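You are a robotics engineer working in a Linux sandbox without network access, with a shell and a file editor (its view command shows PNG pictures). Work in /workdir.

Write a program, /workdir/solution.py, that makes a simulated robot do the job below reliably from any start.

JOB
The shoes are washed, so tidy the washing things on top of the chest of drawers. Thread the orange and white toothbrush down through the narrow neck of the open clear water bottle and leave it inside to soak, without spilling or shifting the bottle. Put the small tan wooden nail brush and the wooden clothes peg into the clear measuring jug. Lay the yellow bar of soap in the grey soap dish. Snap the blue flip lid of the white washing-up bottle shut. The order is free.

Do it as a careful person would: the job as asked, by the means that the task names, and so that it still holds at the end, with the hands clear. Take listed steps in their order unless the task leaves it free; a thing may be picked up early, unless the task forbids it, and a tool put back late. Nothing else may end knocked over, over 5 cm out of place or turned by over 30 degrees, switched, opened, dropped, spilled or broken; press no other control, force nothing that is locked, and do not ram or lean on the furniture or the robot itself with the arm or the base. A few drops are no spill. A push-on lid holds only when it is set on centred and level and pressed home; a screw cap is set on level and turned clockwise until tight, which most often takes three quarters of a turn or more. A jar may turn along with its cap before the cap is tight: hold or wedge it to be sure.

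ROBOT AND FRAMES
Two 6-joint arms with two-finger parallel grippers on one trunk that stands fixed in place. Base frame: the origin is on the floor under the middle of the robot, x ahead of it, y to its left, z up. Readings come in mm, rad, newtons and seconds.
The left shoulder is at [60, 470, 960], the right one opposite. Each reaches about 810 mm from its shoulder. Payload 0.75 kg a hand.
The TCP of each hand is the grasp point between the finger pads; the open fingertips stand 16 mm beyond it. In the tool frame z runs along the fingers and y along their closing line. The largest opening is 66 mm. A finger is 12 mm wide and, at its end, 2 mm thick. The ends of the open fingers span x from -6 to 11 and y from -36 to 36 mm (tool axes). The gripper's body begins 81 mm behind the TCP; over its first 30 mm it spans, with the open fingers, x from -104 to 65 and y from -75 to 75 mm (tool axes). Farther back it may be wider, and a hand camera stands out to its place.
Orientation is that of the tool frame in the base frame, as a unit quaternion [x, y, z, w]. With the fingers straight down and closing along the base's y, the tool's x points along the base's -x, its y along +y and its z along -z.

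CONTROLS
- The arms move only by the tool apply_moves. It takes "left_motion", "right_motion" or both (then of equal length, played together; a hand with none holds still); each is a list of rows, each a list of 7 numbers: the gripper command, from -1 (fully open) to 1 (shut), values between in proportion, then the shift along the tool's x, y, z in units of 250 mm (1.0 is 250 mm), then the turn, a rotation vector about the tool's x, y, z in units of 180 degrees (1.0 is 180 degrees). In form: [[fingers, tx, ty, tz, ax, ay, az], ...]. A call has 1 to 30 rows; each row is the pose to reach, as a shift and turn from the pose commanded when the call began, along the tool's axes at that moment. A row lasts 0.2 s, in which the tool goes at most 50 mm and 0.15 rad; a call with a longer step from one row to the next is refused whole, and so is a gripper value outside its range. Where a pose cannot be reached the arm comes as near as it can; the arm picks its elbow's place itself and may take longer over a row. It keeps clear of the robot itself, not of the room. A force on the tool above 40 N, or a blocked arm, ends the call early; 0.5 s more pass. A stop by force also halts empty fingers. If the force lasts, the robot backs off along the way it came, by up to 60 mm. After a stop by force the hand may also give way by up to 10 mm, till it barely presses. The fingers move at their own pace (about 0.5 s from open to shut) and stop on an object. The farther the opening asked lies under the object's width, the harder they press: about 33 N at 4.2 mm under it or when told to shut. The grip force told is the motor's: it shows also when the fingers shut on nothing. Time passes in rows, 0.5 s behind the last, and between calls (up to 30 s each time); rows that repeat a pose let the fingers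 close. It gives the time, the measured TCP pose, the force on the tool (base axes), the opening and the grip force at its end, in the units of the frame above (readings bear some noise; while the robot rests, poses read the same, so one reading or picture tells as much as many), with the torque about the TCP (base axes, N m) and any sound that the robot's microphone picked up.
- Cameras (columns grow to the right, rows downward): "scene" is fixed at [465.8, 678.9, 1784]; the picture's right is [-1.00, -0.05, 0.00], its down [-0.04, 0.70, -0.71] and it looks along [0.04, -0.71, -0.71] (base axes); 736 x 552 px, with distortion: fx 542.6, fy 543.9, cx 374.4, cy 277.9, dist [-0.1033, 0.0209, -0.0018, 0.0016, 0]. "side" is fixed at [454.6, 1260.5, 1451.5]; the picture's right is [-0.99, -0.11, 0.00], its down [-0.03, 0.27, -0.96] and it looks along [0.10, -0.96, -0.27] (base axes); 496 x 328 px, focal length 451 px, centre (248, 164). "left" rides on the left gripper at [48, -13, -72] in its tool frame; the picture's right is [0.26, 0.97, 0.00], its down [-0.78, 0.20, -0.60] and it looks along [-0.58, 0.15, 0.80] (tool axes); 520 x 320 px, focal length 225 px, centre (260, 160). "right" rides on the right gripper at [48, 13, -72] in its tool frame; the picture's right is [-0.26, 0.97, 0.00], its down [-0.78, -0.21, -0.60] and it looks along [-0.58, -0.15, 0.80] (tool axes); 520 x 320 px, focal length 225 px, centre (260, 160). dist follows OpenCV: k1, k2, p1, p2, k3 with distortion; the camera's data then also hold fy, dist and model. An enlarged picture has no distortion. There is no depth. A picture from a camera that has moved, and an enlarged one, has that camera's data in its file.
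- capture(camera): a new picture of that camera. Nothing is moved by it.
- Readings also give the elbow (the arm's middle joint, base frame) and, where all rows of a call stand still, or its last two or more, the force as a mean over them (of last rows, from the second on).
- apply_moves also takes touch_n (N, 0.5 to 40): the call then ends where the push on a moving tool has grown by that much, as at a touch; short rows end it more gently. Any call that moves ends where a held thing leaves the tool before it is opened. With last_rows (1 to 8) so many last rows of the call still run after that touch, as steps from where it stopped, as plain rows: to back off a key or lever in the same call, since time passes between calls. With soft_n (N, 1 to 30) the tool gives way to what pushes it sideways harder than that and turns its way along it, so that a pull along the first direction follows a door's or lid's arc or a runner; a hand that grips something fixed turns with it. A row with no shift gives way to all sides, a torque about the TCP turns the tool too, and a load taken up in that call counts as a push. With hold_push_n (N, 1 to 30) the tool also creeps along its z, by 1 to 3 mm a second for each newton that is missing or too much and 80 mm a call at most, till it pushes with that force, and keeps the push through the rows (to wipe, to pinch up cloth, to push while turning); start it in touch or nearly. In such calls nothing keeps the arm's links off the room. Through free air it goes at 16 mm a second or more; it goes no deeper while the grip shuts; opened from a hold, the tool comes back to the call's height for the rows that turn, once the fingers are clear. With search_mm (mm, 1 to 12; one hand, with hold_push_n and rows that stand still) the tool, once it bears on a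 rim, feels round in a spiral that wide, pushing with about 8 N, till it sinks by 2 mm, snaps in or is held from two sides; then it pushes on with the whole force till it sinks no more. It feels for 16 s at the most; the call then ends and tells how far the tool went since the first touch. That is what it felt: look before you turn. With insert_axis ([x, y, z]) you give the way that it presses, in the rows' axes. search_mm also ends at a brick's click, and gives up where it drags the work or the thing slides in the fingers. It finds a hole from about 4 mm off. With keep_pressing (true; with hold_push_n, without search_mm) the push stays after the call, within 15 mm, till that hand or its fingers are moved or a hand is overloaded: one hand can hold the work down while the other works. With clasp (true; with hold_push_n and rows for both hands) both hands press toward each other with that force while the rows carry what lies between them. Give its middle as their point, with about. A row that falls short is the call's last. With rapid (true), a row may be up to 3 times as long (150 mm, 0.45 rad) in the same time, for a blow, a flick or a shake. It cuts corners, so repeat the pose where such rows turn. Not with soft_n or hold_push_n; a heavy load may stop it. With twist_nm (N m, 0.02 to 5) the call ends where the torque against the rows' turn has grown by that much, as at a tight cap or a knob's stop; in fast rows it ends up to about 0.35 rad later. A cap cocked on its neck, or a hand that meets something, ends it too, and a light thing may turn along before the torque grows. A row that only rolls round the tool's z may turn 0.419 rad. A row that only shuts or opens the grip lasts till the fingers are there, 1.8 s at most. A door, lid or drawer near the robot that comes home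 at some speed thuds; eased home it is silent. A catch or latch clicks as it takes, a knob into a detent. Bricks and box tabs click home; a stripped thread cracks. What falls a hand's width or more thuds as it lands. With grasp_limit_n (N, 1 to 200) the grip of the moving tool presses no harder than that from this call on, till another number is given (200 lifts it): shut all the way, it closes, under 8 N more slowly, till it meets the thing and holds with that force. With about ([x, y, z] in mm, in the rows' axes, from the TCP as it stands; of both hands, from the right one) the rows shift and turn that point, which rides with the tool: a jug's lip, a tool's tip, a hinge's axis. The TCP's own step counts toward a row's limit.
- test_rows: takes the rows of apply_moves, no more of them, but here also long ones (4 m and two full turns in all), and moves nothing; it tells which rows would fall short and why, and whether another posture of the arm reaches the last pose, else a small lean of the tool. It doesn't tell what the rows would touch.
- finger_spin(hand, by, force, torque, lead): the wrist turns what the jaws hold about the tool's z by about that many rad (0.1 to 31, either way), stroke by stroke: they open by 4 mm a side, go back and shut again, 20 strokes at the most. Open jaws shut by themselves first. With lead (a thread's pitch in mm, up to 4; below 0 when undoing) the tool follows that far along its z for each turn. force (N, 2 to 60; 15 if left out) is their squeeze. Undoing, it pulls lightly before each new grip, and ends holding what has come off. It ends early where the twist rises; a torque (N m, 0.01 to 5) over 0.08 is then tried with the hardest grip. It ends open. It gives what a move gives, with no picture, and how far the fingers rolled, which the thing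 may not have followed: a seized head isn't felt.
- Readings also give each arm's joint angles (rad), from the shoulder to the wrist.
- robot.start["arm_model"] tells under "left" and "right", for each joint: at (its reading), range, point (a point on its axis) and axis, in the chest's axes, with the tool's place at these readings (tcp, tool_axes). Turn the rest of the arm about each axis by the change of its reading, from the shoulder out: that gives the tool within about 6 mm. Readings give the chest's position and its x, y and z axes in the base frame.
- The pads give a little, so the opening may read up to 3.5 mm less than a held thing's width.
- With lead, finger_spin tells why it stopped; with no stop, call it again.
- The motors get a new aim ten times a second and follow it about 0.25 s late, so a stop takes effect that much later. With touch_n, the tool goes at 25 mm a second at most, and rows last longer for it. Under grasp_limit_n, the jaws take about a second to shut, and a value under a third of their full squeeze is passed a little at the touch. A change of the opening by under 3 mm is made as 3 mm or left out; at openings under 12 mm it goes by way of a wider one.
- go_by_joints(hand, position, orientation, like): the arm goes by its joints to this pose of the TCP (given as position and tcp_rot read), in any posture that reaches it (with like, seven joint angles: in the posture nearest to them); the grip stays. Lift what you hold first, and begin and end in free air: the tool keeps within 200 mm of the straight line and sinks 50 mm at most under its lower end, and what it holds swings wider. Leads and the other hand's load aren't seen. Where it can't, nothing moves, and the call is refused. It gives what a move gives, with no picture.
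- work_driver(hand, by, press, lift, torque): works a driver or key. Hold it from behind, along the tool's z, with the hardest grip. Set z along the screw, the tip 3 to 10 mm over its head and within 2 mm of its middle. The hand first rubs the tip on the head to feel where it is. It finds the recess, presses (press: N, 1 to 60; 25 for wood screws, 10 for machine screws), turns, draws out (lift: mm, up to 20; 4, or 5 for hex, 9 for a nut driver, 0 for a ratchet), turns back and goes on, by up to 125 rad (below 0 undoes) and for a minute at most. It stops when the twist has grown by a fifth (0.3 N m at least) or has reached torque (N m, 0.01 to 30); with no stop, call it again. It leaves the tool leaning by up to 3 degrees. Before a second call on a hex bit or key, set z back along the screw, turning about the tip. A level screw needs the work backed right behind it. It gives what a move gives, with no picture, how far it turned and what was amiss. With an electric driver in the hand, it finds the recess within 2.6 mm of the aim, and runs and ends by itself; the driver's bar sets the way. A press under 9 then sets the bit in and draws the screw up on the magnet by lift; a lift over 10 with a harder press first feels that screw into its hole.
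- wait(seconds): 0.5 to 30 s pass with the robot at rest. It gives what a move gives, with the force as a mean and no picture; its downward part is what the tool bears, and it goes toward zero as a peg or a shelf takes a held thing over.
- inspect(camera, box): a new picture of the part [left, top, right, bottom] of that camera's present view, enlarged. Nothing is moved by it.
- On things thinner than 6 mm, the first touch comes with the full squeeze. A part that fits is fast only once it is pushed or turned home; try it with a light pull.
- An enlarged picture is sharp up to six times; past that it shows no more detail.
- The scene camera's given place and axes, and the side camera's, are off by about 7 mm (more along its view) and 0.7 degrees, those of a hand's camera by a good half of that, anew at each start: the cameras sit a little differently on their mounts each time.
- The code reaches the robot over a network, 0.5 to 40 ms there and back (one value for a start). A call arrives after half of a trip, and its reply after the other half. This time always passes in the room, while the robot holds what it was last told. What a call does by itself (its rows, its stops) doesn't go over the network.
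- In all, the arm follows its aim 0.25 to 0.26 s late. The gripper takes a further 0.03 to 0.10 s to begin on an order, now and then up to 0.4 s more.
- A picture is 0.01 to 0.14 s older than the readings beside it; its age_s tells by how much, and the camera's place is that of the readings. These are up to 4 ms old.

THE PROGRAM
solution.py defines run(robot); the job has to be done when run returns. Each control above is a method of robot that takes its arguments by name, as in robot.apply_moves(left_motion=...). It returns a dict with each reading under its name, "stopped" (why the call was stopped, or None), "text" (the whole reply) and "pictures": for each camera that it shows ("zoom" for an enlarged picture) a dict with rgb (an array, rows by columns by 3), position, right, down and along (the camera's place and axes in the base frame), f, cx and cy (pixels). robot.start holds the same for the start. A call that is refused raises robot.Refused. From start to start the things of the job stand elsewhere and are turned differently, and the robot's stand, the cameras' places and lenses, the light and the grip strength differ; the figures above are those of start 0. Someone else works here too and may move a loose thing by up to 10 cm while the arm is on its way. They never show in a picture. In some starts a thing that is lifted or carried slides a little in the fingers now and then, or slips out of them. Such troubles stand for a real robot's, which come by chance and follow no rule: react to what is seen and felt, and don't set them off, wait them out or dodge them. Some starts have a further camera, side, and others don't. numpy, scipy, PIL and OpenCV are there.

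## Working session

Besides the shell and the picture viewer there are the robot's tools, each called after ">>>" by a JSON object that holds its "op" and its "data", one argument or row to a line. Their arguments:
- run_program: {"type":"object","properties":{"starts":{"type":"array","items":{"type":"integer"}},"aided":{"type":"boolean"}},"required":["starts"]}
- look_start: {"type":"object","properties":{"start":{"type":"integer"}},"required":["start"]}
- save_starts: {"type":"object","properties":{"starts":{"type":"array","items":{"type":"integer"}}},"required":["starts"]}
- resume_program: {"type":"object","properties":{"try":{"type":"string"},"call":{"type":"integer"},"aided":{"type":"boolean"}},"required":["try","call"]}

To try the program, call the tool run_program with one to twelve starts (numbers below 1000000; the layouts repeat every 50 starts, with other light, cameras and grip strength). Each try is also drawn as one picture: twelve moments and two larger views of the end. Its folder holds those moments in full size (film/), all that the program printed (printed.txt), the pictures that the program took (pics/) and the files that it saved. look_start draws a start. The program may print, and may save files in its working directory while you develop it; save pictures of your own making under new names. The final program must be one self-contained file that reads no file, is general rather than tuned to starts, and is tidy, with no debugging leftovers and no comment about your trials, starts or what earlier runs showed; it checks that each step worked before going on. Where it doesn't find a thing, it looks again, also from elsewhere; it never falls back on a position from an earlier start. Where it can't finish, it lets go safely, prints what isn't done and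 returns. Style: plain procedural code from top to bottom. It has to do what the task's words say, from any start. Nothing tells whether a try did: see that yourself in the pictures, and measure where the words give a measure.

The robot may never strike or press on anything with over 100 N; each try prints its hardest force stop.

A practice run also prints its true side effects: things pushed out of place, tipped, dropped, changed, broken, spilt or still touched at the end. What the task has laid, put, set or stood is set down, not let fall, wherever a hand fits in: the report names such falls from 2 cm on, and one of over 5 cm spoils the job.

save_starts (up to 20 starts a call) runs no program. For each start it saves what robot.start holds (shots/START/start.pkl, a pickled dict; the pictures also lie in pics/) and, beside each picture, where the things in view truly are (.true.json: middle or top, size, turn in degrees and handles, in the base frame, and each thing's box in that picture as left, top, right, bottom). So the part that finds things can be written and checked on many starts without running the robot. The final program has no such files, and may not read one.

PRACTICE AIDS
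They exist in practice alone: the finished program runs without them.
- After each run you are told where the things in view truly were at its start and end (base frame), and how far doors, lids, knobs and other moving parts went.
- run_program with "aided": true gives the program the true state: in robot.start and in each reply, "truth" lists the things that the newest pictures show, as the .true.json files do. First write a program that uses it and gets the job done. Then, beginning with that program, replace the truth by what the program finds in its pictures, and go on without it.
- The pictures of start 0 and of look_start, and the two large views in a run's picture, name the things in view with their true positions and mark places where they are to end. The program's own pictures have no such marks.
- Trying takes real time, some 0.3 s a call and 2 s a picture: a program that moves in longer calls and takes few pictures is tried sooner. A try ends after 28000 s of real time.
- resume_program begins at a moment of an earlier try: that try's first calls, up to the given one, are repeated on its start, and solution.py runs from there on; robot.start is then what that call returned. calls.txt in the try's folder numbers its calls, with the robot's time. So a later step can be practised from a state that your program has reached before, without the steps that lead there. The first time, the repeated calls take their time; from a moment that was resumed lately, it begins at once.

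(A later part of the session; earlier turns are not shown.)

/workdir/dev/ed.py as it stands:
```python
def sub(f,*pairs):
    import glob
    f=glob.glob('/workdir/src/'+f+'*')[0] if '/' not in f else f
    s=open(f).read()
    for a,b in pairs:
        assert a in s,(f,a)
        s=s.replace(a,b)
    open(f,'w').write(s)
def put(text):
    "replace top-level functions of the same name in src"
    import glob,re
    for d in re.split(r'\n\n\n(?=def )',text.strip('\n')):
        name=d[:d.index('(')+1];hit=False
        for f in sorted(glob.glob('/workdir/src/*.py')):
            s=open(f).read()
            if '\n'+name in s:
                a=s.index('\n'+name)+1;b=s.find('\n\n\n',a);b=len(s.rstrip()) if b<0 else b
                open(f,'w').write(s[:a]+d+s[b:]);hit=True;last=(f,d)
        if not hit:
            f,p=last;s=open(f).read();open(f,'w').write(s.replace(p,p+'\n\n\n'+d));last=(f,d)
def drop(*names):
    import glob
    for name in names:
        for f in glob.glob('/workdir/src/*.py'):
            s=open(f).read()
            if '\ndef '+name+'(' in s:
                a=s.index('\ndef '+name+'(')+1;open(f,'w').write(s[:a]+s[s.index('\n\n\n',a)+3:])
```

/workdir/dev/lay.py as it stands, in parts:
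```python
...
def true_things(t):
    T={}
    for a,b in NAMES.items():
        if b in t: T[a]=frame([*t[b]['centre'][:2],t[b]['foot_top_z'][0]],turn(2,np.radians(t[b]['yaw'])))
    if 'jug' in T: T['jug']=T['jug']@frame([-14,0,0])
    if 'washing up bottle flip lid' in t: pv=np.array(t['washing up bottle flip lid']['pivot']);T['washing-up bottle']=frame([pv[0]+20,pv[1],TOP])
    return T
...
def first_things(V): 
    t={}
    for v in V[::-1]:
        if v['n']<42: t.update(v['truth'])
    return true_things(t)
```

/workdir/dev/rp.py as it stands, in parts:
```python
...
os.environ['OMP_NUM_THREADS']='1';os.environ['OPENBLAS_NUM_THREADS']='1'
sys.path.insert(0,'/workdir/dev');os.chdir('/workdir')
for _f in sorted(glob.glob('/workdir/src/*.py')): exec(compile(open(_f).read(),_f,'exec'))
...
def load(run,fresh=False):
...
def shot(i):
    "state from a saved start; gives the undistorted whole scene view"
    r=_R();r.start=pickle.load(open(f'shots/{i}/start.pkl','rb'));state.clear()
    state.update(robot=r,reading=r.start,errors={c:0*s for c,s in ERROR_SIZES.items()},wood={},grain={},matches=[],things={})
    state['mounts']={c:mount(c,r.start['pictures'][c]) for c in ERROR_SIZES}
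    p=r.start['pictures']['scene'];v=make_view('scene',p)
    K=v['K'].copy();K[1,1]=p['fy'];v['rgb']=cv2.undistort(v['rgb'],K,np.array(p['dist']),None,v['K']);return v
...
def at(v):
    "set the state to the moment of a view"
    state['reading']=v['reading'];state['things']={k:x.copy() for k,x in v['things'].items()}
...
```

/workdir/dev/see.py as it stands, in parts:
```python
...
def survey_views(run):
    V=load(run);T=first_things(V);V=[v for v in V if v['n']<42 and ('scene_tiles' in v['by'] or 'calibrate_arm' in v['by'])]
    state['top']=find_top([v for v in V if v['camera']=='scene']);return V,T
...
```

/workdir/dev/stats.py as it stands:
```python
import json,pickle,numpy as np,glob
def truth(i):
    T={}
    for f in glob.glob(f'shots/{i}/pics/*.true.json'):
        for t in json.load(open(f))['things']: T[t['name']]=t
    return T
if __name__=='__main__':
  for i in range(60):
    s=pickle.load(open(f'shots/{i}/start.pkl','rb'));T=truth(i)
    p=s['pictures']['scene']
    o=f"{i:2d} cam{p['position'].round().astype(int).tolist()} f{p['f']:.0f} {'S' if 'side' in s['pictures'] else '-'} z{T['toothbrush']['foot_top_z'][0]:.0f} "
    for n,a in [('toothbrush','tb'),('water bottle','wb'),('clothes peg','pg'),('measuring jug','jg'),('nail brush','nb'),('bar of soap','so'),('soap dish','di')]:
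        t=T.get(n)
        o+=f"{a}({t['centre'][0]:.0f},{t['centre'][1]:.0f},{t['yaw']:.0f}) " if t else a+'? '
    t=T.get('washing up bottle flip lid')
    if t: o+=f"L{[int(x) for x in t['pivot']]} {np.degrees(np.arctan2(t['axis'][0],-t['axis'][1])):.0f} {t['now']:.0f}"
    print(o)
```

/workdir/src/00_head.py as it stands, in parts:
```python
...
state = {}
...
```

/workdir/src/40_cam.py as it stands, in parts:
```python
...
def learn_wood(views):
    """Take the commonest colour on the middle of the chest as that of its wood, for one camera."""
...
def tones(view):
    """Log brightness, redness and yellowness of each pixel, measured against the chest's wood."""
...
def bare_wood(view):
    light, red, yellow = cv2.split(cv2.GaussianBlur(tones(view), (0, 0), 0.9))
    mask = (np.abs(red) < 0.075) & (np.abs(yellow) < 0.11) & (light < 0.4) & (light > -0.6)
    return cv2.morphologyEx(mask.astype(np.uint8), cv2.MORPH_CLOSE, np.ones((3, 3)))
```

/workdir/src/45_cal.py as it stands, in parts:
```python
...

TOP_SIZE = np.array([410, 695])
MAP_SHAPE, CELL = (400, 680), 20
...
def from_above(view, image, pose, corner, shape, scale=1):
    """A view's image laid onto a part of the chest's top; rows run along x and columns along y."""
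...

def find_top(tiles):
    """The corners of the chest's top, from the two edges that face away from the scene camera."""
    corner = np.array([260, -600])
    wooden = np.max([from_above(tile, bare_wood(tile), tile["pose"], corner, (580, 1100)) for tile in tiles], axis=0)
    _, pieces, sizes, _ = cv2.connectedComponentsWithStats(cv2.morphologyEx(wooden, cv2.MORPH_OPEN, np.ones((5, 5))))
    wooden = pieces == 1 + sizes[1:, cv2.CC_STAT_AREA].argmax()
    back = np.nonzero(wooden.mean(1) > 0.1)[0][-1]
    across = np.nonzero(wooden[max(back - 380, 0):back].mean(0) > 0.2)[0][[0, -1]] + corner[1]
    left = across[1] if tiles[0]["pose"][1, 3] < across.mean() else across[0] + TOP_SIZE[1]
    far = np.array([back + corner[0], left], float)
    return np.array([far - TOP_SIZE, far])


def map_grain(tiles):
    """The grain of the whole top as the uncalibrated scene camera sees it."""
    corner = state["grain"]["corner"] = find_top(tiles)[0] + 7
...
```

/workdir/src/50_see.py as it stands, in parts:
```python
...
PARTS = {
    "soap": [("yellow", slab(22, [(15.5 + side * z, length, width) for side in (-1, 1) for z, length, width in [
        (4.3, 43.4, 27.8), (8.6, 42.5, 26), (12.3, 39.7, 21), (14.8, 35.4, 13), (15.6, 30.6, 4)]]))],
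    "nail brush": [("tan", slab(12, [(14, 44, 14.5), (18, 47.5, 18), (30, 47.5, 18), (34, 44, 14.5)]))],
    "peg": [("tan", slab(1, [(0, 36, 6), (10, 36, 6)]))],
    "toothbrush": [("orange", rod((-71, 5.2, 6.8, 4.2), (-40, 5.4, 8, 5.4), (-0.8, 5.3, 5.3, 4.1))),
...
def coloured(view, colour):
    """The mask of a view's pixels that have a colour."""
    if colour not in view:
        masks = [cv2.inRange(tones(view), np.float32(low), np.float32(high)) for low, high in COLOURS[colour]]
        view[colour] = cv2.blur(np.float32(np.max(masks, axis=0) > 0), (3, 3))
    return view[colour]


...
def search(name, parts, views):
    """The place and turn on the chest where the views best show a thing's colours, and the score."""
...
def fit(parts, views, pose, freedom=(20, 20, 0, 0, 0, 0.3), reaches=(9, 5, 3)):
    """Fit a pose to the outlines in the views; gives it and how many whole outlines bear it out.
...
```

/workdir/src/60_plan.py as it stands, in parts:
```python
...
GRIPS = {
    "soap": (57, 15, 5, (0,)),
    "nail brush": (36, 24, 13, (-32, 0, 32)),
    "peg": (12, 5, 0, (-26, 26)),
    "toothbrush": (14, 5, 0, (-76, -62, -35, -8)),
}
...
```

View /workdir/v/a.png

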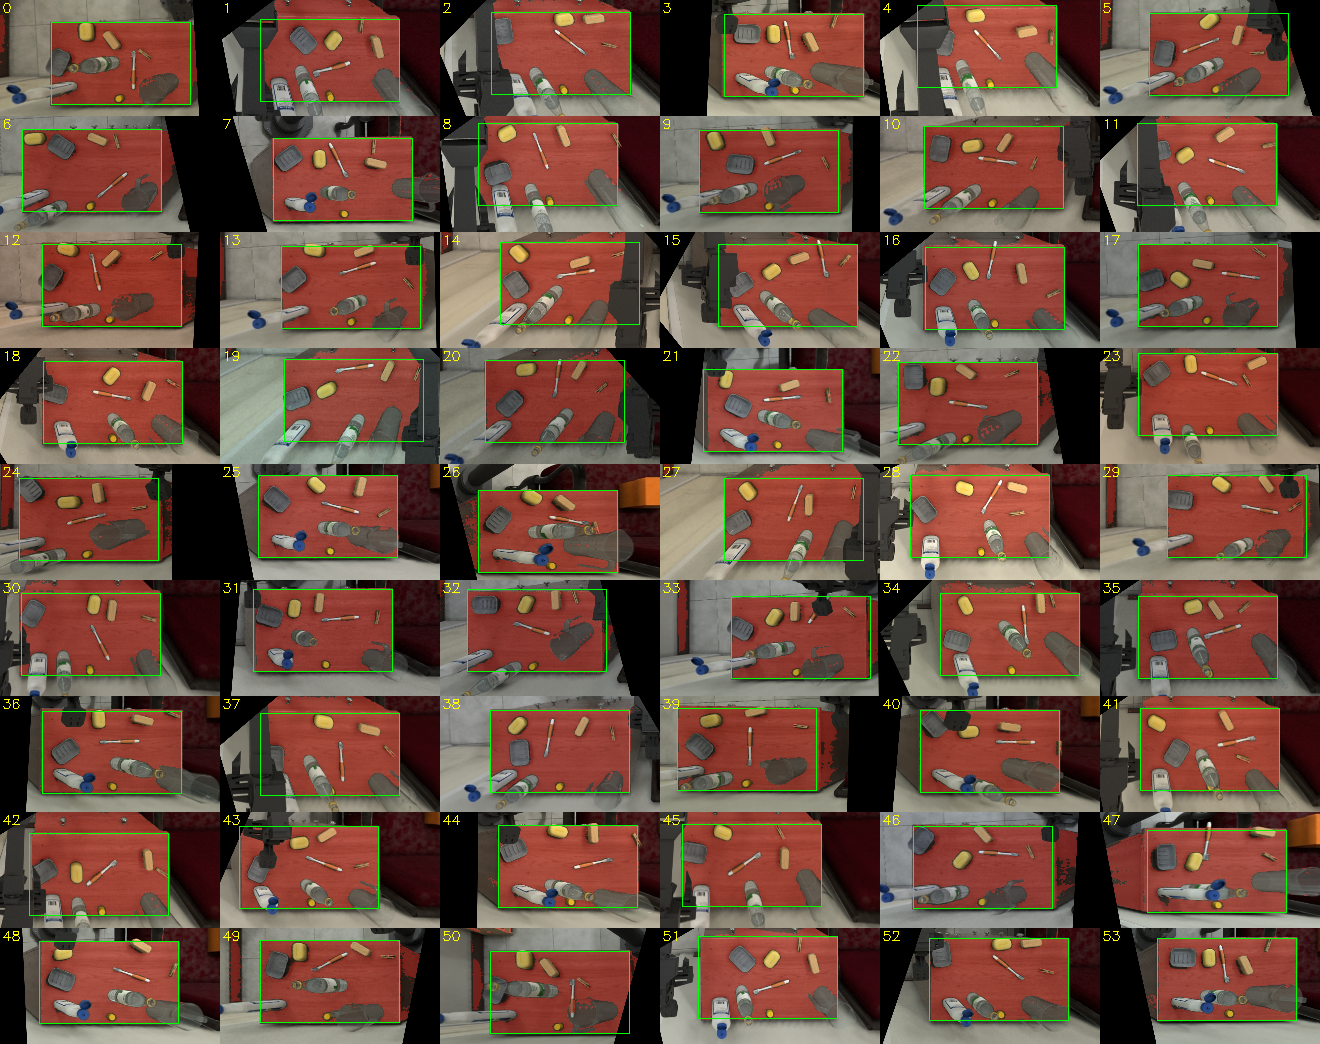

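```bash
cd /workdir; cat > /tmp/a.py <<'E'
import sys;sys.path.insert(0,'/workdir/dev')
from ed import *
sub('45',('''    _, pieces, sizes, _ = cv2.connectedComponentsWithStats(cv2.morphologyEx(wooden, cv2.MORPH_OPEN, np.ones((5, 5))))
    wooden = pieces == 1 + sizes[1:, cv2.CC_STAT_AREA].argmax()
''','''    wooden = cv2.morphologyEx(wooden, cv2.MORPH_OPEN, np.ones((9, 9)))
    _, pieces, sizes, _ = cv2.connectedComponentsWithStats(cv2.dilate(wooden, np.ones((1, 81))))
    wooden = wooden * (pieces == 1 + sizes[1:, cv2.CC_STAT_AREA].argmax())
'''))
from see import *
for i in range(60):
    v=shot(i);learn_wood([v]);top=find_top([v]);t=truth(i);pv=t['washing up bottle flip lid']['pivot']
    print(i,(top[1]-pv[:2]).astype(int),end=' | ' if i%8<7 else '\n')
E
python3 /tmp/a.py; echo; grep -v 'support 0\.[0-9]* 1$' runs/013_start4/log.txt | cut -c1-330
```

```text
0 [113 601] | 1 [146 595] | 2 [111 602] | 3 [122 615] | 4 [ 79 581] | 5 [116 595] | 6 [119 609] | 7 [114 612]
8 [ 87 588] | 9 [121 593] | 10 [102 616] | 11 [ 84 584] | 12 [110 607] | 13 [121 602] | 14 [104 596] | 15 [111 587]
16 [125 620] | 17 [113 587] | 18 [119 609] | 19 [107 615] | 20 [109 621] | 21 [105 564] | 22 [123 588] | 23 [ 78 589]
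24 [122 497] | 25 [109 584] | 26 [131 587] | 27 [121 618] | 28 [106 598] | 29 [105 634] | 30 [114 600] | 31 [ 95 559]
32 [ 99 632] | 33 [131 653] | 34 [117 595] | 35 [130 587] | 36 [124 608] | 37 [138 595] | 38 [121 598] | 39 [111 584]
40 [122 594] | 41 [114 595] | 42 [106 594] | 43 [122 592] | 44 [120 589] | 45 [113 605] | 46 [121 560] | 47 [140 629]
48 [116 593] | 49 [113 598] | 50 [117 508] | 51 [ 94 587] | 52 [101 590] | 53 [102 580] | 54 [114 572] | 55 [120 586]
56 [111 611] | 57 [111 606] | 58 [116 600] | 59 [123 590] | 
[40 84s] sight soap [ 341.5 -134.9] 96 support 6.83 18
[40 84s] sight nail brush [415.6 112.7] 101 support 10.65 18
[40 84s] sight peg [463.6 255.3] 177 support 5.62 18
[40 84s] sight toothbrush [495.1 -69. ] 42 support 9.47 18
[40 84s] sight dish [ 468.  -292.2] 170 support 8.23 18
[40 84s] sight jug [591.1 175.8] 0 support 4.36 18
[40 84s] sight water bottle [ 607.4 -197.5] 0 support 3.20 18
[40 84s] sight washing-up bottle [ 638.  -303.9] 0 support 1.92 18
[40 84s] sight cap [698.7 -53.7] 0 support 7.83 18
[41 84s] sweep 0.1111111111111111 right
[47 112s] sight washing-up bottle [ 637.5 -303.2] 0 support 1.01 3
   # 58 apply_moves {'heard': 'click'}
[58 126s] pressed 4 [  0.6   0.5 -11. ]
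[62 128s] lid [4.7 4.7 4.8 5.  5.  5.5 9.1]
[63 128s] --- soap direct 3 right
[69 140s] sight soap [ 341.9 -135. ] 97 support 2.23 3
[71 144s] grasp miss [-1.1  0.1 -0.5]
[73 147s] bring soap cost 3 [ 466.4 -292.9  889.2]
[78 153s] sight dish [ 467.8 -292.3] 170 support 0.65 3
[81 153s] hold soap [ 0.2  0.  -0.6] [ 4.6  2.9 -0.1] support 1.08 3 w 53.2
[88 159s] soap home [1.8 3.7 8.6] 0.7083333333333334
[89 159s] --- peg direct 28 left
[95 171s] sight peg [462.8 255.8] -3 support 2.10 3
[99 179s] grasp miss [-0.3  0.8  1.2]
[101 182s] bring peg cost 23 [604.7 162.6 974.1]
[106 191s] sight jug [590.4 175.5] 85 support 1.14 3
[109 191s] hold peg [0.1 0.1 1.2] [-0.7 -0.2 -0. ] support 1.50 3 w 11.2
[113 197s] jug miss [-0.6 -0.5 -1.3] low 41
[118 200s] filling jug 7.1819999999999995 2.6
[119 200s] --- nail brush direct 26 left
[125 215s] sight nail brush [415.5 112.7] 101 support 2.88 3
[129 222s] grasp miss [-0.8  0.1 -0.6]
[131 225s] bring nail brush cost 24 [594.8 173.  994.8]
[135 232s] sight jug [590.3 176. ] 0 support 0.86 2
[138 232s] hold nail brush [-0.4  0.1  2. ] [-0.3 -1.6  0.1] support 1.73 3 w 35.0
[142 239s] jug miss [ 0.2  0.6 -0.7] low 45
[146 242s] filling jug 42.228 1.9
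[147 242s] --- toothbrush direct 4 right
[153 251s] sight toothbrush [495.9 -68.6] 42 support 1.63 3
[156 257s] grasp miss [-0.7 -0.   0.2]
[158 260s] bring toothbrush cost 4 [ 595.4 -195.2 1090. ]
[164 272s] sight water bottle [ 607.1 -196.7] 0 support 0.83 3
[167 272s] hold toothbrush [ 0.5 -0.1  0.5] [-1.3  0.5 -0. ] support 2.16 3 w 12.9
[170 272s]   neck scene [-0.3  0.7 -0. ] 0.62 1.00
[170 272s]   neck right [-0.2 -0.1 -0. ] 0.02 1.00
[170 272s]   neck left [ 0.3 -0.3  0.4] 0.60 1.00
[170 272s] hold toothbrush [-0.3 -0.1  0.3] [-0.4  0.2 -0.2] support 1.35 2 w 12.9
[180 280s] enter False 0.1,0.5,9.7 0.2,-0.7,7.5 0.8,-0.1,5.5 0.5,-0.5,2.9 0.4,-0.7,2.1 0.5,-0.6,0.4 0.9,-0.5,0.3 1.2,-0.9,0.2 1.2,-0.7,-0.3 1.3,-0.6,-0.8
[184 282s]   neck scene [-0.3  0.7 -0. ] 0.62 1.00
[184 282s]   neck right [-0.2 -0.1 -0. ] 0.02 1.00
[184 282s]   neck left [-0.2 -0.  -0.1] 0.58 1.00
[184 282s] hold toothbrush [-0.1 -0.1  0.2] [-0.2 -0.2 -0.2] support 1.17 2 w 12.9
[193 290s] enter False -0.1,-1.0,9.4 -0.3,-0.3,6.5 -0.1,-0.4,4.1 0.3,-0.2,3.0 0.8,-0.3,3.2 1.2,-0.0,0.3 1.1,-0.4,0.3 1.1,-0.2,-0.1 1.0,-0.6,-0.5
[197 292s]   neck scene [-0.3  0.7 -0.1] 0.62 1.00
[197 292s]   neck right [0. 0. 0.] 0.00 1.00
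[197 292s]   neck left [ 0.6  0.3 -0.2] 0.62 1.00
[197 292s] hold toothbrush [-0.1 -0.  -0. ] [-2.5 -0.6  0. ] support 1.28 2 w 13.2
[209 302s] enter True -0.5,-0.0,10.3 -2.1,-1.7,10.5 -0.4,-0.9,6.1 0.7,-1.8,4.4 0.8,-1.7,3.3 1.5,-1.6,0.9 0.9,-1.3,-0.4 1.5,-0.9,-1.7 0.9,-1.3,-4.1 0.6,-1.1,-6.0 0.4,-1.1,-5.8 0.3,-1.3,-8.9
[218 315s] down 0,1,0 -0,0,-1 -1,-1,-1 1,-1,-1 0,-1,2 -0,-1,-2 -0,-0,-1 -1,-1,-1 -0,-0,0
[223 318s] filling water bottle 0.702 3.0
[233 331s] sight toothbrush [ 711.7 -248.3] -164 support 0.72 6
[233 331s] --- toothbrush direct inf None
[233 331s] toothbrush regrasp 18 inf None
[234 331s] --- toothbrush direct inf None
[234 331s] toothbrush regrasp 18 inf None
[235 331s] --- toothbrush direct inf None
[235 331s] toothbrush regrasp 18 inf None
[236 331s] --- toothbrush direct inf None
[236 331s] toothbrush regrasp 18 inf None
Not done: toothbrush
```

```bash
cd /workdir; grep -v 'support 0\.[0-9]* 1$' runs/013_start19/log.txt | cut -c1-250 | head -70; grep -h 'enter\|filling\|down\|lid\|pressed' runs/013_start{1,6,11,19}/log.txt | cut -c1-330
```

```text
[38 80s] sight soap [457.9 -69.8] 116 support 10.73 16
[38 80s] sight nail brush [355.7 235.1] 154 support 6.42 16
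[38 80s] sight peg [379.5 377.5] 158 support 5.46 16
[38 80s] sight toothbrush [353.8  65. ] -82 support 7.10 16
[38 80s] sight dish [ 494.5 -214.9] 110 support 7.31 16
[38 80s] sight jug [601.  246.3] 0 support 3.38 16
[38 80s] sight water bottle [617.4  80.3] 0 support 2.85 16
[38 80s] sight washing-up bottle [ 638.6 -201.3] 0 support 2.99 16
[38 80s] sight cap [700.   50.1] 0 support 4.25 16
[39 80s] sweep 0.1111111111111111 right
[45 108s] sight washing-up bottle [ 638.3 -201.1] 0 support 1.59 3
   # 56 apply_moves {'heard': 'click'}
[56 123s] pressed 4 [ 1.3 -1.7 -8.7]
[60 124s] lid [ 6.6  6.6  6.4  6.4  6.7  7.1 12.7]
[61 124s] --- soap direct 5 right
[67 136s] sight soap [458.2 -70.2] 116 support 2.23 3
[71 143s] grasp miss [ 0.9 -0.6 -0.2]
[73 145s] bring soap cost 2 [ 493.3 -211.5  892.7]
[78 150s] sight dish [ 493.9 -214.8] 109 support 1.21 3
[81 150s] hold soap [ 0.2 -0.6 -1.4] [ 2.6 -0.9  0.2] support 1.48 3 w 54.7
[88 157s] soap home [-1.  -2.   9.3] 1.3958333333333333
The cap has been moved.
[89 157s] [700.   50.1] [ 514.6 -244.6]
[89 157s] --- peg direct 25 left
[95 170s] sight peg [379.9 377.4] 158 support 1.83 3
[98 176s] grasp miss [0.3 0.1 1. ]
[100 179s] bring peg cost 23 [619.8 243.9 956. ]
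[106 188s] sight jug [600.5 246.7] -45 support 0.79 3
[109 188s] hold peg [5.5 0.5 0.1] [-3.6  1.8 -0.2] support 0.67 3 w 11.4
[113 195s] jug miss [-0.6 -1.  -2.1] low 37
[118 199s] filling jug 0.378 2.8
[127 215s] sight peg [403.  206.6] 124 support 0.10 4
[130 222s] sight peg [390.9 236.9] 68 support 0.35 5
[133 229s] sight peg [390.9 236.9] 68 support 0.35 6
[136 236s] sight peg [386.7 238.1] 42 support 0.29 7
[139 247s] sight peg [386.7 238.1] 42 support 0.29 8
[144 247s] sight peg [401.7 209.3] 127 support 0.06 4
[147 256s] sight peg [322.8 228.1] 74 support 0.25 5
[150 263s] sight peg [322.8 228.1] 74 support 0.25 6
[153 270s] sight peg [385.8 237.5] 39 support 0.17 7
[156 280s] sight peg [385.8 237.5] 39 support 0.17 8
[161 280s] sight peg [404.3 205.8] 123 support 0.08 4
[164 289s] sight peg [392.5 236.2] 70 support 0.40 5
[164 289s] --- peg direct 22 left
[170 301s] sight peg [332.9 226.1] 92 support 0.17 3
[174 308s] sight peg [332.3 226.2] 90 support 0.29 6
[181 321s] sight peg [394.6 213.8] 129 support 0.06 4
[184 329s] sight peg [392.5 236.3] 70 support 0.35 5
[187 336s] sight peg [392.5 236.3] 70 support 0.35 6
[190 344s] sight peg [387.7 237.9] 43 support 0.29 7
[193 354s] sight peg [387.7 237.9] 43 support 0.29 8
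[194 354s] --- nail brush direct 22 left
[200 371s] sight nail brush [357.  234.5] 154 support 2.27 3
[203 377s] grasp miss [-0.4  1.4  0. ]
[205 380s] bring nail brush cost 22 [611.6 242.1 991.7]
[210 390s] sight jug [601.3 248.2] -45 support 0.54 2
[213 390s] hold nail brush [ 2.2 -0.3  1.3] [ 0.7  1.4 -0.2] support 1.10 3 w 35.0
[217 396s] jug miss [ 0.8 -0.2  0.5] low 45
[221 400s] filling jug 58.131 2.0
[222 400s] --- toothbrush direct 4 left
[227 412s] sight toothbrush [353.6  65.8] -82 support 1.35 2
[229 417s] grasp miss [-1.2 -0.3 -0.1]
[231 420s] bring toothbrush cost 4 [ 606.3   80.7 1090. ]
[235 430s] sight water bottle [617.5  80.3] 0 support 0.92 2
[237 430s] hold toothbrush [0.3 0.2 2. ] [-0.4  1.5  0.4] support 1.28 2 w 13.3
[239 430s]   neck scene [ 0.2  0.5 -0.2] 0.75 1.00
[239 430s]   neck right [-0.1  0.5  0.6] 0.52 1.00
[239 430s] hold toothbrush [ 0.7 -0.1  0.3] [-1.9  0.1 -0.2] support 1.15 2 w 13.3
[250 439s] enter False 1.5,-1.0,14.0 -0.1,-1.2,13.4 -0.9,-2.0,10.1 -1.5,-2.1,3.7 1.2,-0.3,3.1 0.2,-0.5,2.7 -1.9,-1.0,-1.9 -1.8,-1.0,-2.4 -1.6,-1.5,-2.1 -1.6,-1.0,-2.1 -1.8,-0.5,-2.6
[253 442s]   neck scene [ 0.2  0.5 -0.2] 0.75 1.00
[58 124s] pressed 4 [  1.1  -0.6 -11.6]
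[62 126s] lid [4.3 4.3 4.4 4.3 4.5 5.  8.6]
[117 200s] filling jug 5.319 2.8
[144 244s] filling jug 59.454 2.0
[155 266s] lay down toothbrush [465.6 -36.7 877.7] 0.0
[198 332s] enter False -0.3,-0.3,10.4 -0.2,-0.4,8.6 -0.4,-0.6,5.2 -0.4,-0.1,0.8 -0.5,-0.9,-0.4 -0.3,-2.3,-2.0 0.4,-2.6,-3.3 1.3,-2.7,-3.4 1.6,-3.5,-3.4 1.6,-3.3,-3.9
[213 343s] enter False -0.9,-0.9,10.6 -0.5,-0.9,9.2 0.4,-0.1,7.4 0.2,-0.2,5.5 1.0,0.1,3.0 0.8,-0.3,2.9 0.8,-0.5,1.4 0.3,-1.3,-0.1 0.3,-0.1,-0.6 -0.1,0.2,-0.5 -0.0,0.8,-1.1
[228 354s] enter False 0.0,0.3,10.9 0.1,-0.4,7.6 -0.0,-1.5,6.0 -0.2,-0.9,3.0 0.0,-1.1,0.8 -0.0,-2.3,-1.7 0.3,-3.5,-3.3 0.6,-4.5,-3.9 0.8,-3.8,-4.1 0.9,-3.9,-3.9 1.0,-4.3,-4.2
[250 370s] enter False -1.1,0.9,11.2 -1.5,0.6,9.8 -1.5,0.3,7.8 -1.4,-0.9,5.3 -1.6,-1.1,4.8 -0.5,-1.8,5.8 -1.6,0.3,5.3 -0.5,0.9,4.3 -0.7,0.8,4.2 -2.7,-1.5,2.6 -0.4,-0.2,2.1 0.8,-0.7,2.9 -0.5,-0.3,-0.3 -1.4,-0.0,-0.5 -1.1,0.4,-0.8 -0.7,0.4,-0.9 -0.9,-0.2,-1.8 -0.8,-0.1,-2.0
[265 381s] enter False 0.1,1.7,9.5 0.7,-0.6,7.8 0.9,-0.5,5.2 1.1,-0.7,4.2 2.5,0.1,2.5 2.1,0.2,2.1 1.3,-0.1,0.1 0.7,0.3,-0.7 1.0,0.3,-0.8 1.0,-0.1,-0.8 1.3,0.3,-1.2
[291 404s] enter False -0.4,0.4,11.4 0.0,1.3,9.2 -0.1,1.0,7.0 2.1,0.1,5.4 1.9,0.1,5.7 -1.4,1.2,6.3 -1.8,2.1,5.8 -1.7,2.2,5.8 1.1,1.6,2.9 1.2,2.1,2.8 0.3,0.7,4.1 -0.4,0.1,3.9 0.4,0.8,2.0 0.0,0.4,0.5 0.3,0.9,-0.9 0.6,1.4,-1.4 0.3,1.2,-1.7
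[305 414s] enter True -0.5,1.2,11.4 -1.4,-1.1,8.4 -1.3,-2.2,7.0 -1.2,-2.4,6.1 -1.3,-2.7,3.4 -0.7,-2.5,-1.1 -0.7,-2.8,-3.1 -0.4,-2.9,-4.7 -0.2,-2.8,-6.5 -0.1,-2.5,-8.9
[314 430s] down 2,1,0 1,2,0 0,0,0 0,0,2 0,0,-0 1,1,-0 0,1,-1 0,1,-0 0,1,-0
[319 433s] filling water bottle 1.701 2.9
[57 124s] pressed 5 [  0.1  -0.8 -11.3]
[61 126s] lid [ 6.2  6.2  6.4  6.5  6.4  6.8 12.1]
[121 203s] filling jug 18.711 1.8
[174 277s] lay down nail brush [415.   41.9 886.1] 1.4210854715202004e-14
[227 360s] filling jug 180.765 1.8
[242 381s] lay down toothbrush [398.1 -32.  879.7] 0.0
[283 450s] enter False -0.7,-0.8,13.1 -0.0,-1.1,10.5 0.6,-0.9,7.3 0.7,0.1,6.0 0.2,0.2,3.2 0.4,0.0,1.5 0.1,0.9,0.6 0.1,0.6,0.5 0.2,0.8,0.4 0.1,0.6,0.4
[303 469s] enter False 1.0,1.3,11.0 -2.0,0.6,7.9 -0.5,0.4,7.0 -0.3,-0.3,6.6 0.8,-0.5,2.9 1.0,-0.9,1.5 1.1,-1.2,0.2 1.7,-1.1,0.1 1.9,-1.4,0.2 1.6,-0.2,-0.5 1.8,-0.5,-0.8
[324 488s] enter True 2.8,-0.2,10.7 -2.2,-0.1,9.7 -1.0,-0.7,6.9 -0.2,-0.6,5.6 0.2,-1.5,4.7 -0.3,-1.5,1.8 0.7,-1.5,-1.1 0.4,-1.5,-0.8 0.3,-1.8,-2.9 0.4,-2.0,-5.8 0.6,-2.5,-7.8 0.8,-2.5,-10.3
[333 502s] down 0,-1,-1 -1,-0,-0 -0,0,-0 0,1,-2 -0,-1,-1 -1,-0,1 -1,0,0 -1,0,-0 -1,-0,0
[337 505s] filling water bottle 16.524 1.9
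[61 126s] pressed 4 [  0.6  -1.4 -11.7]
[65 127s] lid [ 6.4  6.   6.1  6.1  6.4  7.3 11.7]
[122 205s] filling jug 11.583 1.9
[153 249s] filling jug 112.401 2.9
[180 286s] enter False -1.6,-1.8,10.6 -1.2,-4.0,-1.3 -1.5,-5.3,-2.5 -0.7,-3.0,-2.6 -1.1,-2.7,-2.9 -0.1,-1.6,-3.0 -0.3,-0.7,-3.1
[198 304s] enter True 0.1,-3.4,15.2 2.2,-2.0,13.1 -0.2,-1.2,12.0 -0.4,-0.5,8.5 1.1,1.9,7.8 -0.4,0.7,8.6 -1.8,0.6,3.5 -1.2,0.7,1.6 0.3,-0.1,1.9 -0.0,-0.6,2.7 0.2,-1.1,-1.4 0.9,-0.7,-2.5 1.1,-0.1,-5.1 0.8,-0.1,-5.6 1.0,0.7,-9.6
[207 319s] down 1,3,2 0,1,1 -0,0,3 -0,-1,1 -0,-0,1 0,1,1 1,1,-2 -0,1,-1 -1,2,-2
[211 322s] filling water bottle 3.132 2.0
[56 123s] pressed 4 [ 1.3 -1.7 -8.7]
[60 124s] lid [ 6.6  6.6  6.4  6.4  6.7  7.1 12.7]
[118 199s] filling jug 0.378 2.8
[221 400s] filling jug 58.131 2.0
[250 439s] enter False 1.5,-1.0,14.0 -0.1,-1.2,13.4 -0.9,-2.0,10.1 -1.5,-2.1,3.7 1.2,-0.3,3.1 0.2,-0.5,2.7 -1.9,-1.0,-1.9 -1.8,-1.0,-2.4 -1.6,-1.5,-2.1 -1.6,-1.0,-2.1 -1.8,-0.5,-2.6
[264 452s] enter False 1.3,-0.3,11.9 0.9,-0.9,10.4 -0.5,0.4,8.9 -0.8,1.1,7.7 -0.2,0.5,5.1 0.6,-0.6,3.0 1.0,-0.9,1.0 0.5,-0.5,1.0 0.3,-0.5,1.0 -0.4,-0.7,0.9 -0.6,0.5,0.2
[279 465s] enter True 0.1,0.2,13.2 -0.1,-0.1,13.2 -0.5,-1.4,8.0 0.8,-2.2,7.1 -0.0,-1.7,4.4 0.1,-1.8,2.8 -1.4,-2.3,1.4 -1.1,-2.3,-0.4 -1.0,-0.4,-2.0 -0.7,-0.9,-5.6 -0.8,-0.7,-7.9 -0.7,-1.0,-9.2
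[288 480s] down 0,0,0 0,1,1 -1,1,0 0,1,-0 -1,-1,1 -0,-2,-4 -0,-0,-2 0,0,-2 0,0,-2
[292 483s] filling water bottle 4.158 1.9
```

```bash
cd /workdir; cat > /tmp/a.py <<'E'
import sys;sys.path.insert(0,'/workdir/dev')
from ed import *
put('''
def find_top(tiles):
    """The corners of the chest's top: wood up to the wall, between two edges that lie its width apart."""
    corner, flats = np.array([260, -600]), []
    for tile in tiles:
        contrast = cv2.morphologyEx(cv2.blur(tones(tile), (3, 3)), cv2.MORPH_GRADIENT, np.ones((5, 5))).sum(2)
        flats.append(from_above(tile, np.dstack([bare_wood(tile), contrast > 0.25]), tile["pose"], corner, (580, 1100)))
    flat = np.max(flats, axis=0)
    back = np.nonzero(flat[..., 0].mean(1) > 0.1)[0][-1]
    wood, edge = cv2.GaussianBlur(flat[max(back - 380, 0):back].mean(0), (1, 31), 0, sigmaY=6).T
    width = TOP_SIZE[1]
    score = 4 * np.convolve(wood, np.ones(width + 1) / width, "valid") + edge[:-width] + edge[width:]
    far = corner + [back, score.argmax() + width]
    return np.array([far - TOP_SIZE, far], float)
''')
sub('45',('TOP_SIZE = np.array([410, 695])','TOP_SIZE = np.array([410, 698])'))
from see import *
for i in range(60):
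    v=shot(i);learn_wood([v]);top=find_top([v]);t=truth(i);pv=t['washing up bottle flip lid']['pivot']
    print(i,(top[1]-pv[:2]).astype(int),end=' | ' if i%8<7 else '\n')
print()
for r in sorted(glob.glob('runs/01[0-3]*')):
    V,T=survey_views(r);print(r[-7:],(state['top'][1]-T['washing-up bottle'][:2,3]+[20,0]).astype(int),end=' ')
E
python3 /tmp/a.py
```

```text
0 [113 602] | 1 [147 619] | 2 [112 636] | 3 [123 617] | 4 [ 80 697] | 5 [116 588] | 6 [120 605] | 7 [114 612]
8 [ 88 592] | 9 [121 599] | 10 [102 616] | 11 [ 85 585] | 12 [111 607] | 13 [121 608] | 14 [105 599] | 15 [112 680]
16 [125 617] | 17 [113 588] | 18 [120 610] | 19 [108 614] | 20 [110 618] | 21 [105 571] | 22 [123 589] | 23 [ 79 596]
24 [123 600] | 25 [109 594] | 26 [131 593] | 27 [122 618] | 28 [106 602] | 29 [106 635] | 30 [115 598] | 31 [ 95 575]
32 [ 99 632] | 33 [132 651] | 34 [118 602] | 35 [131 588] | 36 [125 609] | 37 [139 600] | 38 [121 598] | 39 [111 593]
40 [123 599] | 41 [115 596] | 42 [107 608] | 43 [122 602] | 44 [120 595] | 45 [114 605] | 46 [122 573] | 47 [140 684]
48 [117 599] | 49 [113 596] | 50 [117 597] | 51 [ 94 598] | 52 [102 597] | 53 [102 589] | 54 [115 579] | 55 [121 583]
56 [112 613] | 57 [112 603] | 58 [117 597] | 59 [123 594] | 
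start12 [117 600] start14 [109 602] start20 [118 603] start22 [117 600] start37 [121 594] start47 [121 598] _start6 [116 603] _start7 [111 604] _start1 [113 604] start11 [111 602] start19 [114 600] _start4 [114 596] Traceback (most recent call last):
  File "/tmp/a.py", line 25, in <module>
    V,T=survey_views(r);print(r[-7:],(state['top'][1]-T['washing-up bottle'][:2,3]+[20,0]).astype(int),end=' ')
        ~~~~~~~~~~~~^^^
  File "/workdir/dev/see.py", line 24, in survey_views
    V=load(run);T=first_things(V);V=[v for v in V if v['n']<42 and ('scene_tiles' in v['by'] or 'calibrate_arm' in v['by'])]
  File "/workdir/dev/rp.py", line 18, in load
    r=_R();r.start=pickle.load(open('shots/0/start.pkl','rb'));state['robot']=r;state['reading']=V[-1]['reading'];state['log']=d['log']
                                                                                                 ~^^^^
IndexError: list index out of range
```

```bash
cd /workdir; cat > /tmp/a.py <<'E'
import sys;sys.path.insert(0,'/workdir/dev')
from ed import *
sub('45',('''    score = 4 * np.convolve(wood, np.ones(width + 1) / width, "valid") + edge[:-width] + edge[width:]
''','''    right, left = (edge * np.roll(wood, -15))[:-width], (edge * np.roll(wood, 15))[width:]
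    unhidden = right if tiles[0]["pose"][1, 3] > 0 else left
    score = 4 * np.convolve(wood, np.ones(width + 1) / width, "valid") + right + left + unhidden
'''))
from see import *
for i in range(60):
    v=shot(i);learn_wood([v]);top=find_top([v]);t=truth(i);pv=t['washing up bottle flip lid']['pivot']
    print(i,(top[1]-pv[:2]).astype(int)[1],end=' | ' if i%15<14 else '\n')
print()
for r in sorted(glob.glob('runs/01[013]*')):
    V,T=survey_views(r);print(r[-2:],(state['top'][1]-T['washing-up bottle'][:2,3]+[20,0]).astype(int),end=' ')
E
python3 /tmp/a.py
```

```text
0 602 | 1 597 | 2 603 | 3 617 | 4 585 | 5 592 | 6 607 | 7 611 | 8 591 | 9 598 | 10 617 | 11 586 | 12 607 | 13 608 | 14 596
15 587 | 16 621 | 17 588 | 18 611 | 19 616 | 20 623 | 21 568 | 22 590 | 23 594 | 24 598 | 25 590 | 26 592 | 27 618 | 28 601 | 29 636
30 599 | 31 566 | 32 633 | 33 653 | 34 601 | 35 588 | 36 609 | 37 598 | 38 599 | 39 591 | 40 595 | 41 596 | 42 598 | 43 599 | 44 591
45 605 | 46 572 | 47 626 | 48 597 | 49 597 | 50 599 | 51 595 | 52 594 | 53 587 | 54 577 | 55 584 | 56 613 | 57 604 | 58 599 | 59 594

12 [117 600] 14 [109 602] 20 [118 603] 22 [117 599] 37 [121 595] 47 [121 598] t6 [116 603] t7 [111 602] t1 [113 604] 11 [111 602] 19 [114 600] t4 [114 596] t0 [113 602] t1 [112 603] 11 [111 603] 19 [114 600] t4 [113 598] t6 [116 603] 
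```

```bash
cd /workdir; cat dev/mont.py; cat > /tmp/a.py <<'E'
import sys;sys.path.insert(0,'/workdir/dev')
from see import *
rows=[]
for r,n0,n1,c in (('013_start4',220,223,'veiled orange'),('013_start1',316,319,'veiled orange'),('013_start19',115,118,'veiled tan')):
    V=load(r);W=[v for v in V if n0<=v['n']<=n1 and 'filling' in v['by']];row=[]
    for v in W:
        im=bgr(v);m=np.uint8(coloured(v,c)>.5);im[(cv2.dilate(m,np.ones((3,3)))-m)>0]=(0,255,0);row.append(cv2.resize(im,(460,300)))
    rows.append(np.hstack(row+[np.zeros((300,460,3),np.uint8)]*(3-len(row))))
cv2.imwrite('v/a.png',np.vstack(rows))
E
python3 /tmp/a.py
```

```text
import sys,cv2,numpy as np
def mont(ims,cols,out,scale=1,labels=None):
    ims=[cv2.imread(i) if isinstance(i,str) else i for i in ims]
    ims=[cv2.resize(i,None,fx=scale,fy=scale,interpolation=cv2.INTER_AREA if scale<1 else cv2.INTER_CUBIC) for i in ims]
    h=max(i.shape[0] for i in ims);w=max(i.shape[1] for i in ims)
    rows=(len(ims)+cols-1)//cols
    M=np.zeros((rows*h,cols*w,3),np.uint8)
    for k,i in enumerate(ims):
        if i.ndim==2: i=cv2.cvtColor(i,cv2.COLOR_GRAY2BGR)
        i=i.copy()
        if labels: cv2.putText(i,str(labels[k]),(3,14),0,0.5,(0,255,255),1)
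        M[k//cols*h:k//cols*h+i.shape[0],k%cols*w:k%cols*w+i.shape[1]]=i
    cv2.imwrite(out,M)
if __name__=='__main__':
    mont(sys.argv[4:],int(sys.argv[2]),sys.argv[1],float(sys.argv[3]),[s.split('/')[-1] for s in sys.argv[4:]])
```

View /workdir/v/a.png

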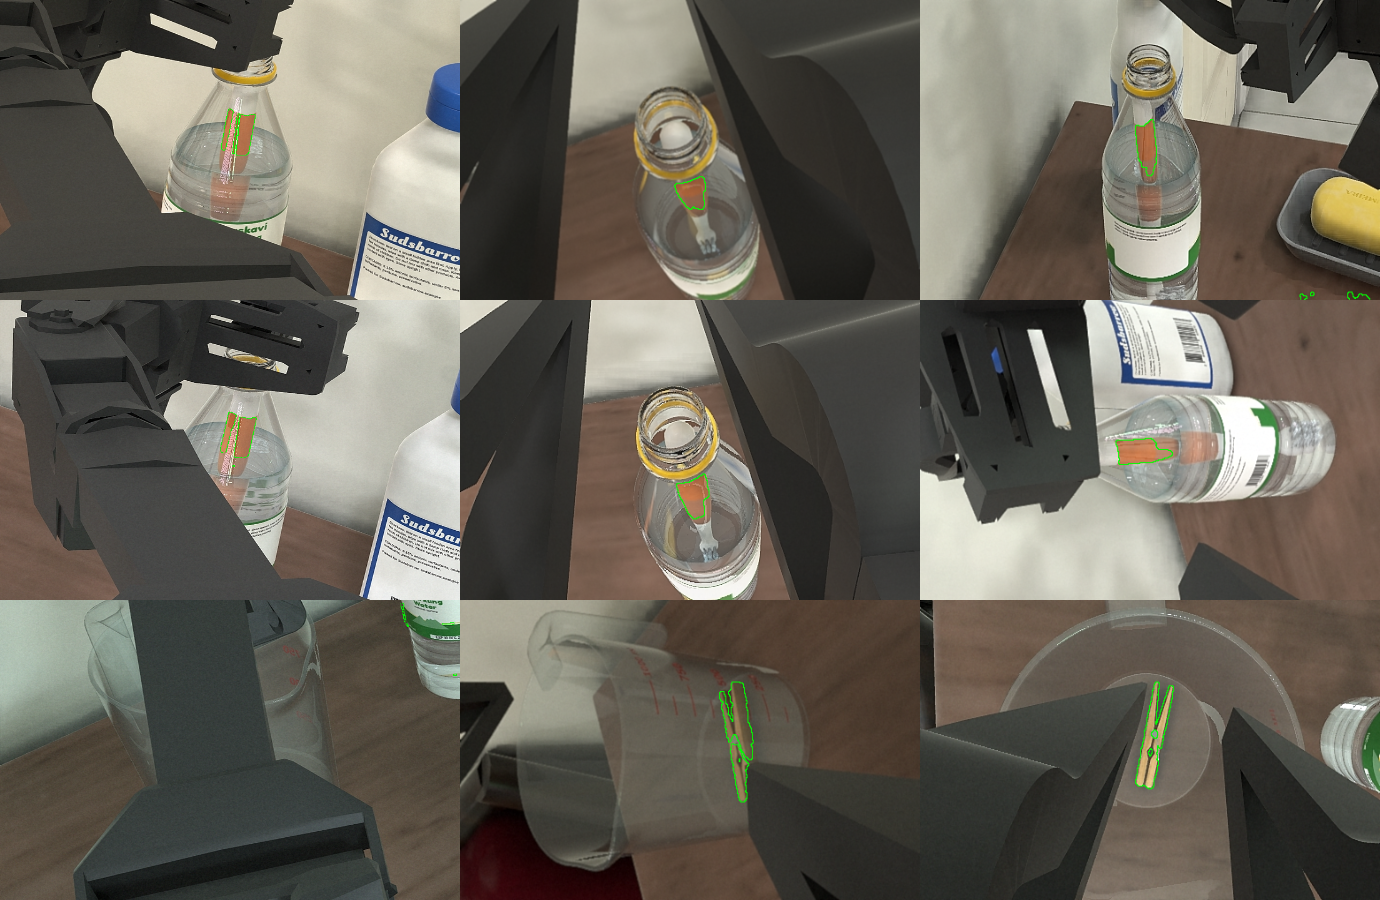

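```bash
cd /workdir; cat > /tmp/a.py <<'E'
import sys;sys.path.insert(0,'/workdir/dev')
from see import *
import rp
rp.D=lambda *a:None
print(list(PARTS))
for r in sorted(glob.glob('runs/013*')):
    V=load(r);T=first_things(V);state['top']=find_top([v for v in V if v['n']<42 and v['camera']=='scene' and 'scene_tiles' in v['by']])
    for v in [v for v in V if 'review' in v['by']][:5]:
        at(v);s='%s %3d '%(r[-2:],v['n']);TT=dict(T,**true_things(v['truth']));state['things']={k:x for k,x in TT.items() if k in v['things'] or k=='water bottle'}
        for n in PARTS:
            if n not in state['things']: s+='|              ';continue
            fr=(20,20,0,0,0,.3*(n in GRIPS or n=='dish'))
            P,sc=search(n,PARTS[n],[v]);P,su=fit(PARTS[n],[v],P,fr);Q,s0=fit(PARTS[n],[v],TT[n],fr)
            s+='|%3.0f %.2f %.2f '%(np.linalg.norm((P-TT[n])[:2,3]),su,s0)
        print(s,flush=True)
E
python3 /tmp/a.py
```

```text
['soap', 'nail brush', 'peg', 'toothbrush', 'dish', 'jug', 'water bottle', 'washing-up bottle', 'cap']
t0  41 |  3 0.81 0.81 |  3 0.69 0.73 |197 0.42 0.17 |  4 0.94 0.94 |  3 0.92 0.92 |542 0.10 0.09 |  4 0.58 0.57 |  4 0.67 0.67 |              
t0  63 | 24 0.25 0.44 | 19 0.15 0.21 |159 0.17 0.17 |  4 0.93 0.93 | 10 0.19 0.52 |556 0.07 0.09 |202 0.08 0.06 | 18 0.09 0.32 |  4 1.00 1.00 
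t0  94 |              |  4 0.40 0.40 |207 0.23 0.00 |  9 0.32 0.57 |  3 0.62 0.62 |542 0.06 0.09 | 62 0.10 0.26 | 11 0.04 0.31 |  4 1.00 1.00 
t0 102 |              |  3 0.85 0.85 |197 0.42 0.17 |  4 0.92 0.92 |  3 0.44 0.44 |540 0.11 0.09 | 62 0.21 0.60 | 18 0.11 0.31 |  4 1.00 1.00 
t0 103 |              |  4 0.71 0.71 |197 0.40 0.17 |  4 0.92 0.92 |153 0.10 0.46 |540 0.11 0.09 | 63 0.21 0.60 | 14 0.04 0.32 |  4 1.00 1.00 
t1  41 |  3 1.00 1.00 |  3 0.96 0.96 |  1 0.92 0.96 |  3 0.94 0.94 |  3 0.88 0.88 |  8 0.16 0.36 |  4 0.53 0.52 |  4 0.53 0.53 |  3 1.00 1.00 
t1  63 |  3 1.00 1.00 |  3 0.94 0.94 |  1 0.90 0.90 |  3 0.92 0.92 |  3 0.88 0.88 |  8 0.18 0.38 |  4 0.45 0.44 | 45 0.04 0.10 |  3 1.00 1.00 
t1  90 |              |  3 0.96 0.96 |  2 0.92 0.92 |376 0.15 0.15 |128 0.10 0.25 |  9 0.14 0.40 |150 0.11 0.08 |  3 0.30 0.30 |275 0.38 0.00 
t1 118 |              |  3 0.94 0.94 |              | 13 0.52 0.64 |194 0.00 0.10 | 74 0.18 0.40 |150 0.11 0.17 |  3 0.31 0.31 |  3 0.40 0.38 
t1 145 |              |              |              |  3 0.87 0.87 |227 0.06 0.54 | 75 0.24 0.38 |476 0.00 0.07 | 12 0.24 0.26 |  3 1.00 1.00 
11  44 |  4 1.00 1.00 |  4 0.96 0.96 |  5 0.94 0.88 |  5 0.77 0.77 |  3 1.00 1.00 |  5 0.52 0.52 |  4 0.47 0.47 |  4 0.62 0.62 |  5 1.00 1.00 
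11  66 | 25 0.10 0.50 |  4 0.96 0.96 |  5 0.90 0.88 |  5 0.63 0.64 |101 0.04 0.00 |  5 0.49 0.48 |103 0.14 0.15 |  3 0.41 0.40 |  5 0.94 0.94 
11  95 |              |  4 0.98 0.98 |  6 0.83 0.85 |  5 0.18 0.22 | 74 0.06 0.04 |  5 0.47 0.48 |101 0.10 0.16 |  4 0.38 0.38 |  5 1.00 1.00 
11 123 |              |  4 0.96 0.96 |              |  5 0.52 0.51 | 24 0.38 0.67 |  4 0.50 0.50 |  5 0.47 0.47 |  3 0.40 0.40 |392 0.08 0.00 
11 154 |              |              |              |  5 0.58 0.57 |  4 0.69 0.69 |  5 0.46 0.47 |  4 0.47 0.48 |  4 0.40 0.40 |389 0.08 0.00 
19  39 |  1 0.83 0.83 |  1 0.98 0.98 |  1 0.96 0.96 |  1 0.84 0.84 |  1 0.83 0.83 |  1 0.51 0.52 |  2 0.53 0.52 |  2 0.55 0.55 |282 0.12 0.00 
19  61 |  1 0.81 0.81 |  1 0.98 0.98 |  5 0.40 0.67 |  1 0.85 0.84 |  1 0.75 0.75 |  1 0.47 0.46 |  2 0.52 0.49 |  1 0.40 0.40 |255 0.06 0.00 
19  89 |              |  1 0.92 0.92 |  1 0.94 0.94 |  1 0.85 0.84 |486 0.12 0.27 | 82 0.07 0.10 |  1 0.38 0.38 |  1 0.38 0.39 |348 0.44 0.00 
19 119 |              |  2 0.96 0.96 |              |  1 0.85 0.84 |519 0.10 0.54 |127 0.06 0.14 |  2 0.50 0.49 | 24 0.03 0.15 |348 0.40 0.00 
19 140 |              |  2 0.94 0.92 |              |  1 0.84 0.84 |  2 0.46 0.48 |  1 0.53 0.53 |  2 0.51 0.51 |  1 0.40 0.40 |339 0.35 0.00 
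t4  41 |  3 1.00 1.00 |  3 1.00 1.00 |  4 0.85 0.85 |  4 0.78 0.78 |  3 1.00 1.00 |  3 0.48 0.49 |  4 0.48 0.47 |  4 0.53 0.54 |  4 1.00 1.00 
t4  63 |  3 1.00 1.00 |  3 1.00 0.98 |  4 0.90 0.88 |  4 0.78 0.78 |  2 0.33 0.50 |  4 0.51 0.51 |  4 0.28 0.29 | 17 0.08 0.11 |  4 1.00 1.00 
t4  89 |              |  3 1.00 0.98 |  4 0.83 0.83 |  4 0.75 0.75 | 68 0.12 0.25 |  5 0.32 0.32 | 31 0.10 0.15 | 10 0.13 0.19 |  4 1.00 1.00 
t4 119 |              |  3 1.00 1.00 |              |  7 0.65 0.67 |229 0.08 0.50 |  5 0.48 0.49 |117 0.13 0.08 |  3 0.36 0.36 |332 0.33 0.00 
t4 147 |              |              |              |  5 0.78 0.78 | 91 0.10 0.17 |  3 0.49 0.53 |134 0.05 0.03 | 13 0.16 0.32 |  4 1.00 1.00 
t6  39 |  2 0.98 0.98 |  1 1.00 1.00 |  1 1.00 0.98 |  2 0.83 0.82 |  2 1.00 1.00 |  2 0.53 0.50 |  3 0.44 0.42 |  2 0.48 0.49 |  2 1.00 1.00 
t6  62 |  2 0.98 0.98 | 44 0.17 0.38 |135 0.21 0.00 |  2 0.76 0.76 |  2 0.73 0.73 |  2 0.50 0.51 |  3 0.44 0.43 |  8 0.06 0.27 |  2 1.00 1.00 
t6  88 |              |  2 0.96 0.98 |  1 1.00 1.00 |  2 0.83 0.82 |  1 0.52 0.50 |  2 0.52 0.52 |  3 0.44 0.42 | 15 0.05 0.32 |  2 1.00 1.00 
t6 122 |              |  1 1.00 1.00 |              |356 0.24 0.31 |364 0.12 0.58 |  1 0.42 0.44 |293 0.08 0.35 | 37 0.07 0.22 |  2 1.00 1.00 
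t6 179 |              |  1 0.48 0.48 |              |  3 0.82 0.82 |309 0.06 0.71 |  2 0.50 0.51 |  3 0.32 0.33 | 24 0.05 0.28 |  2 1.00 1.00 
```

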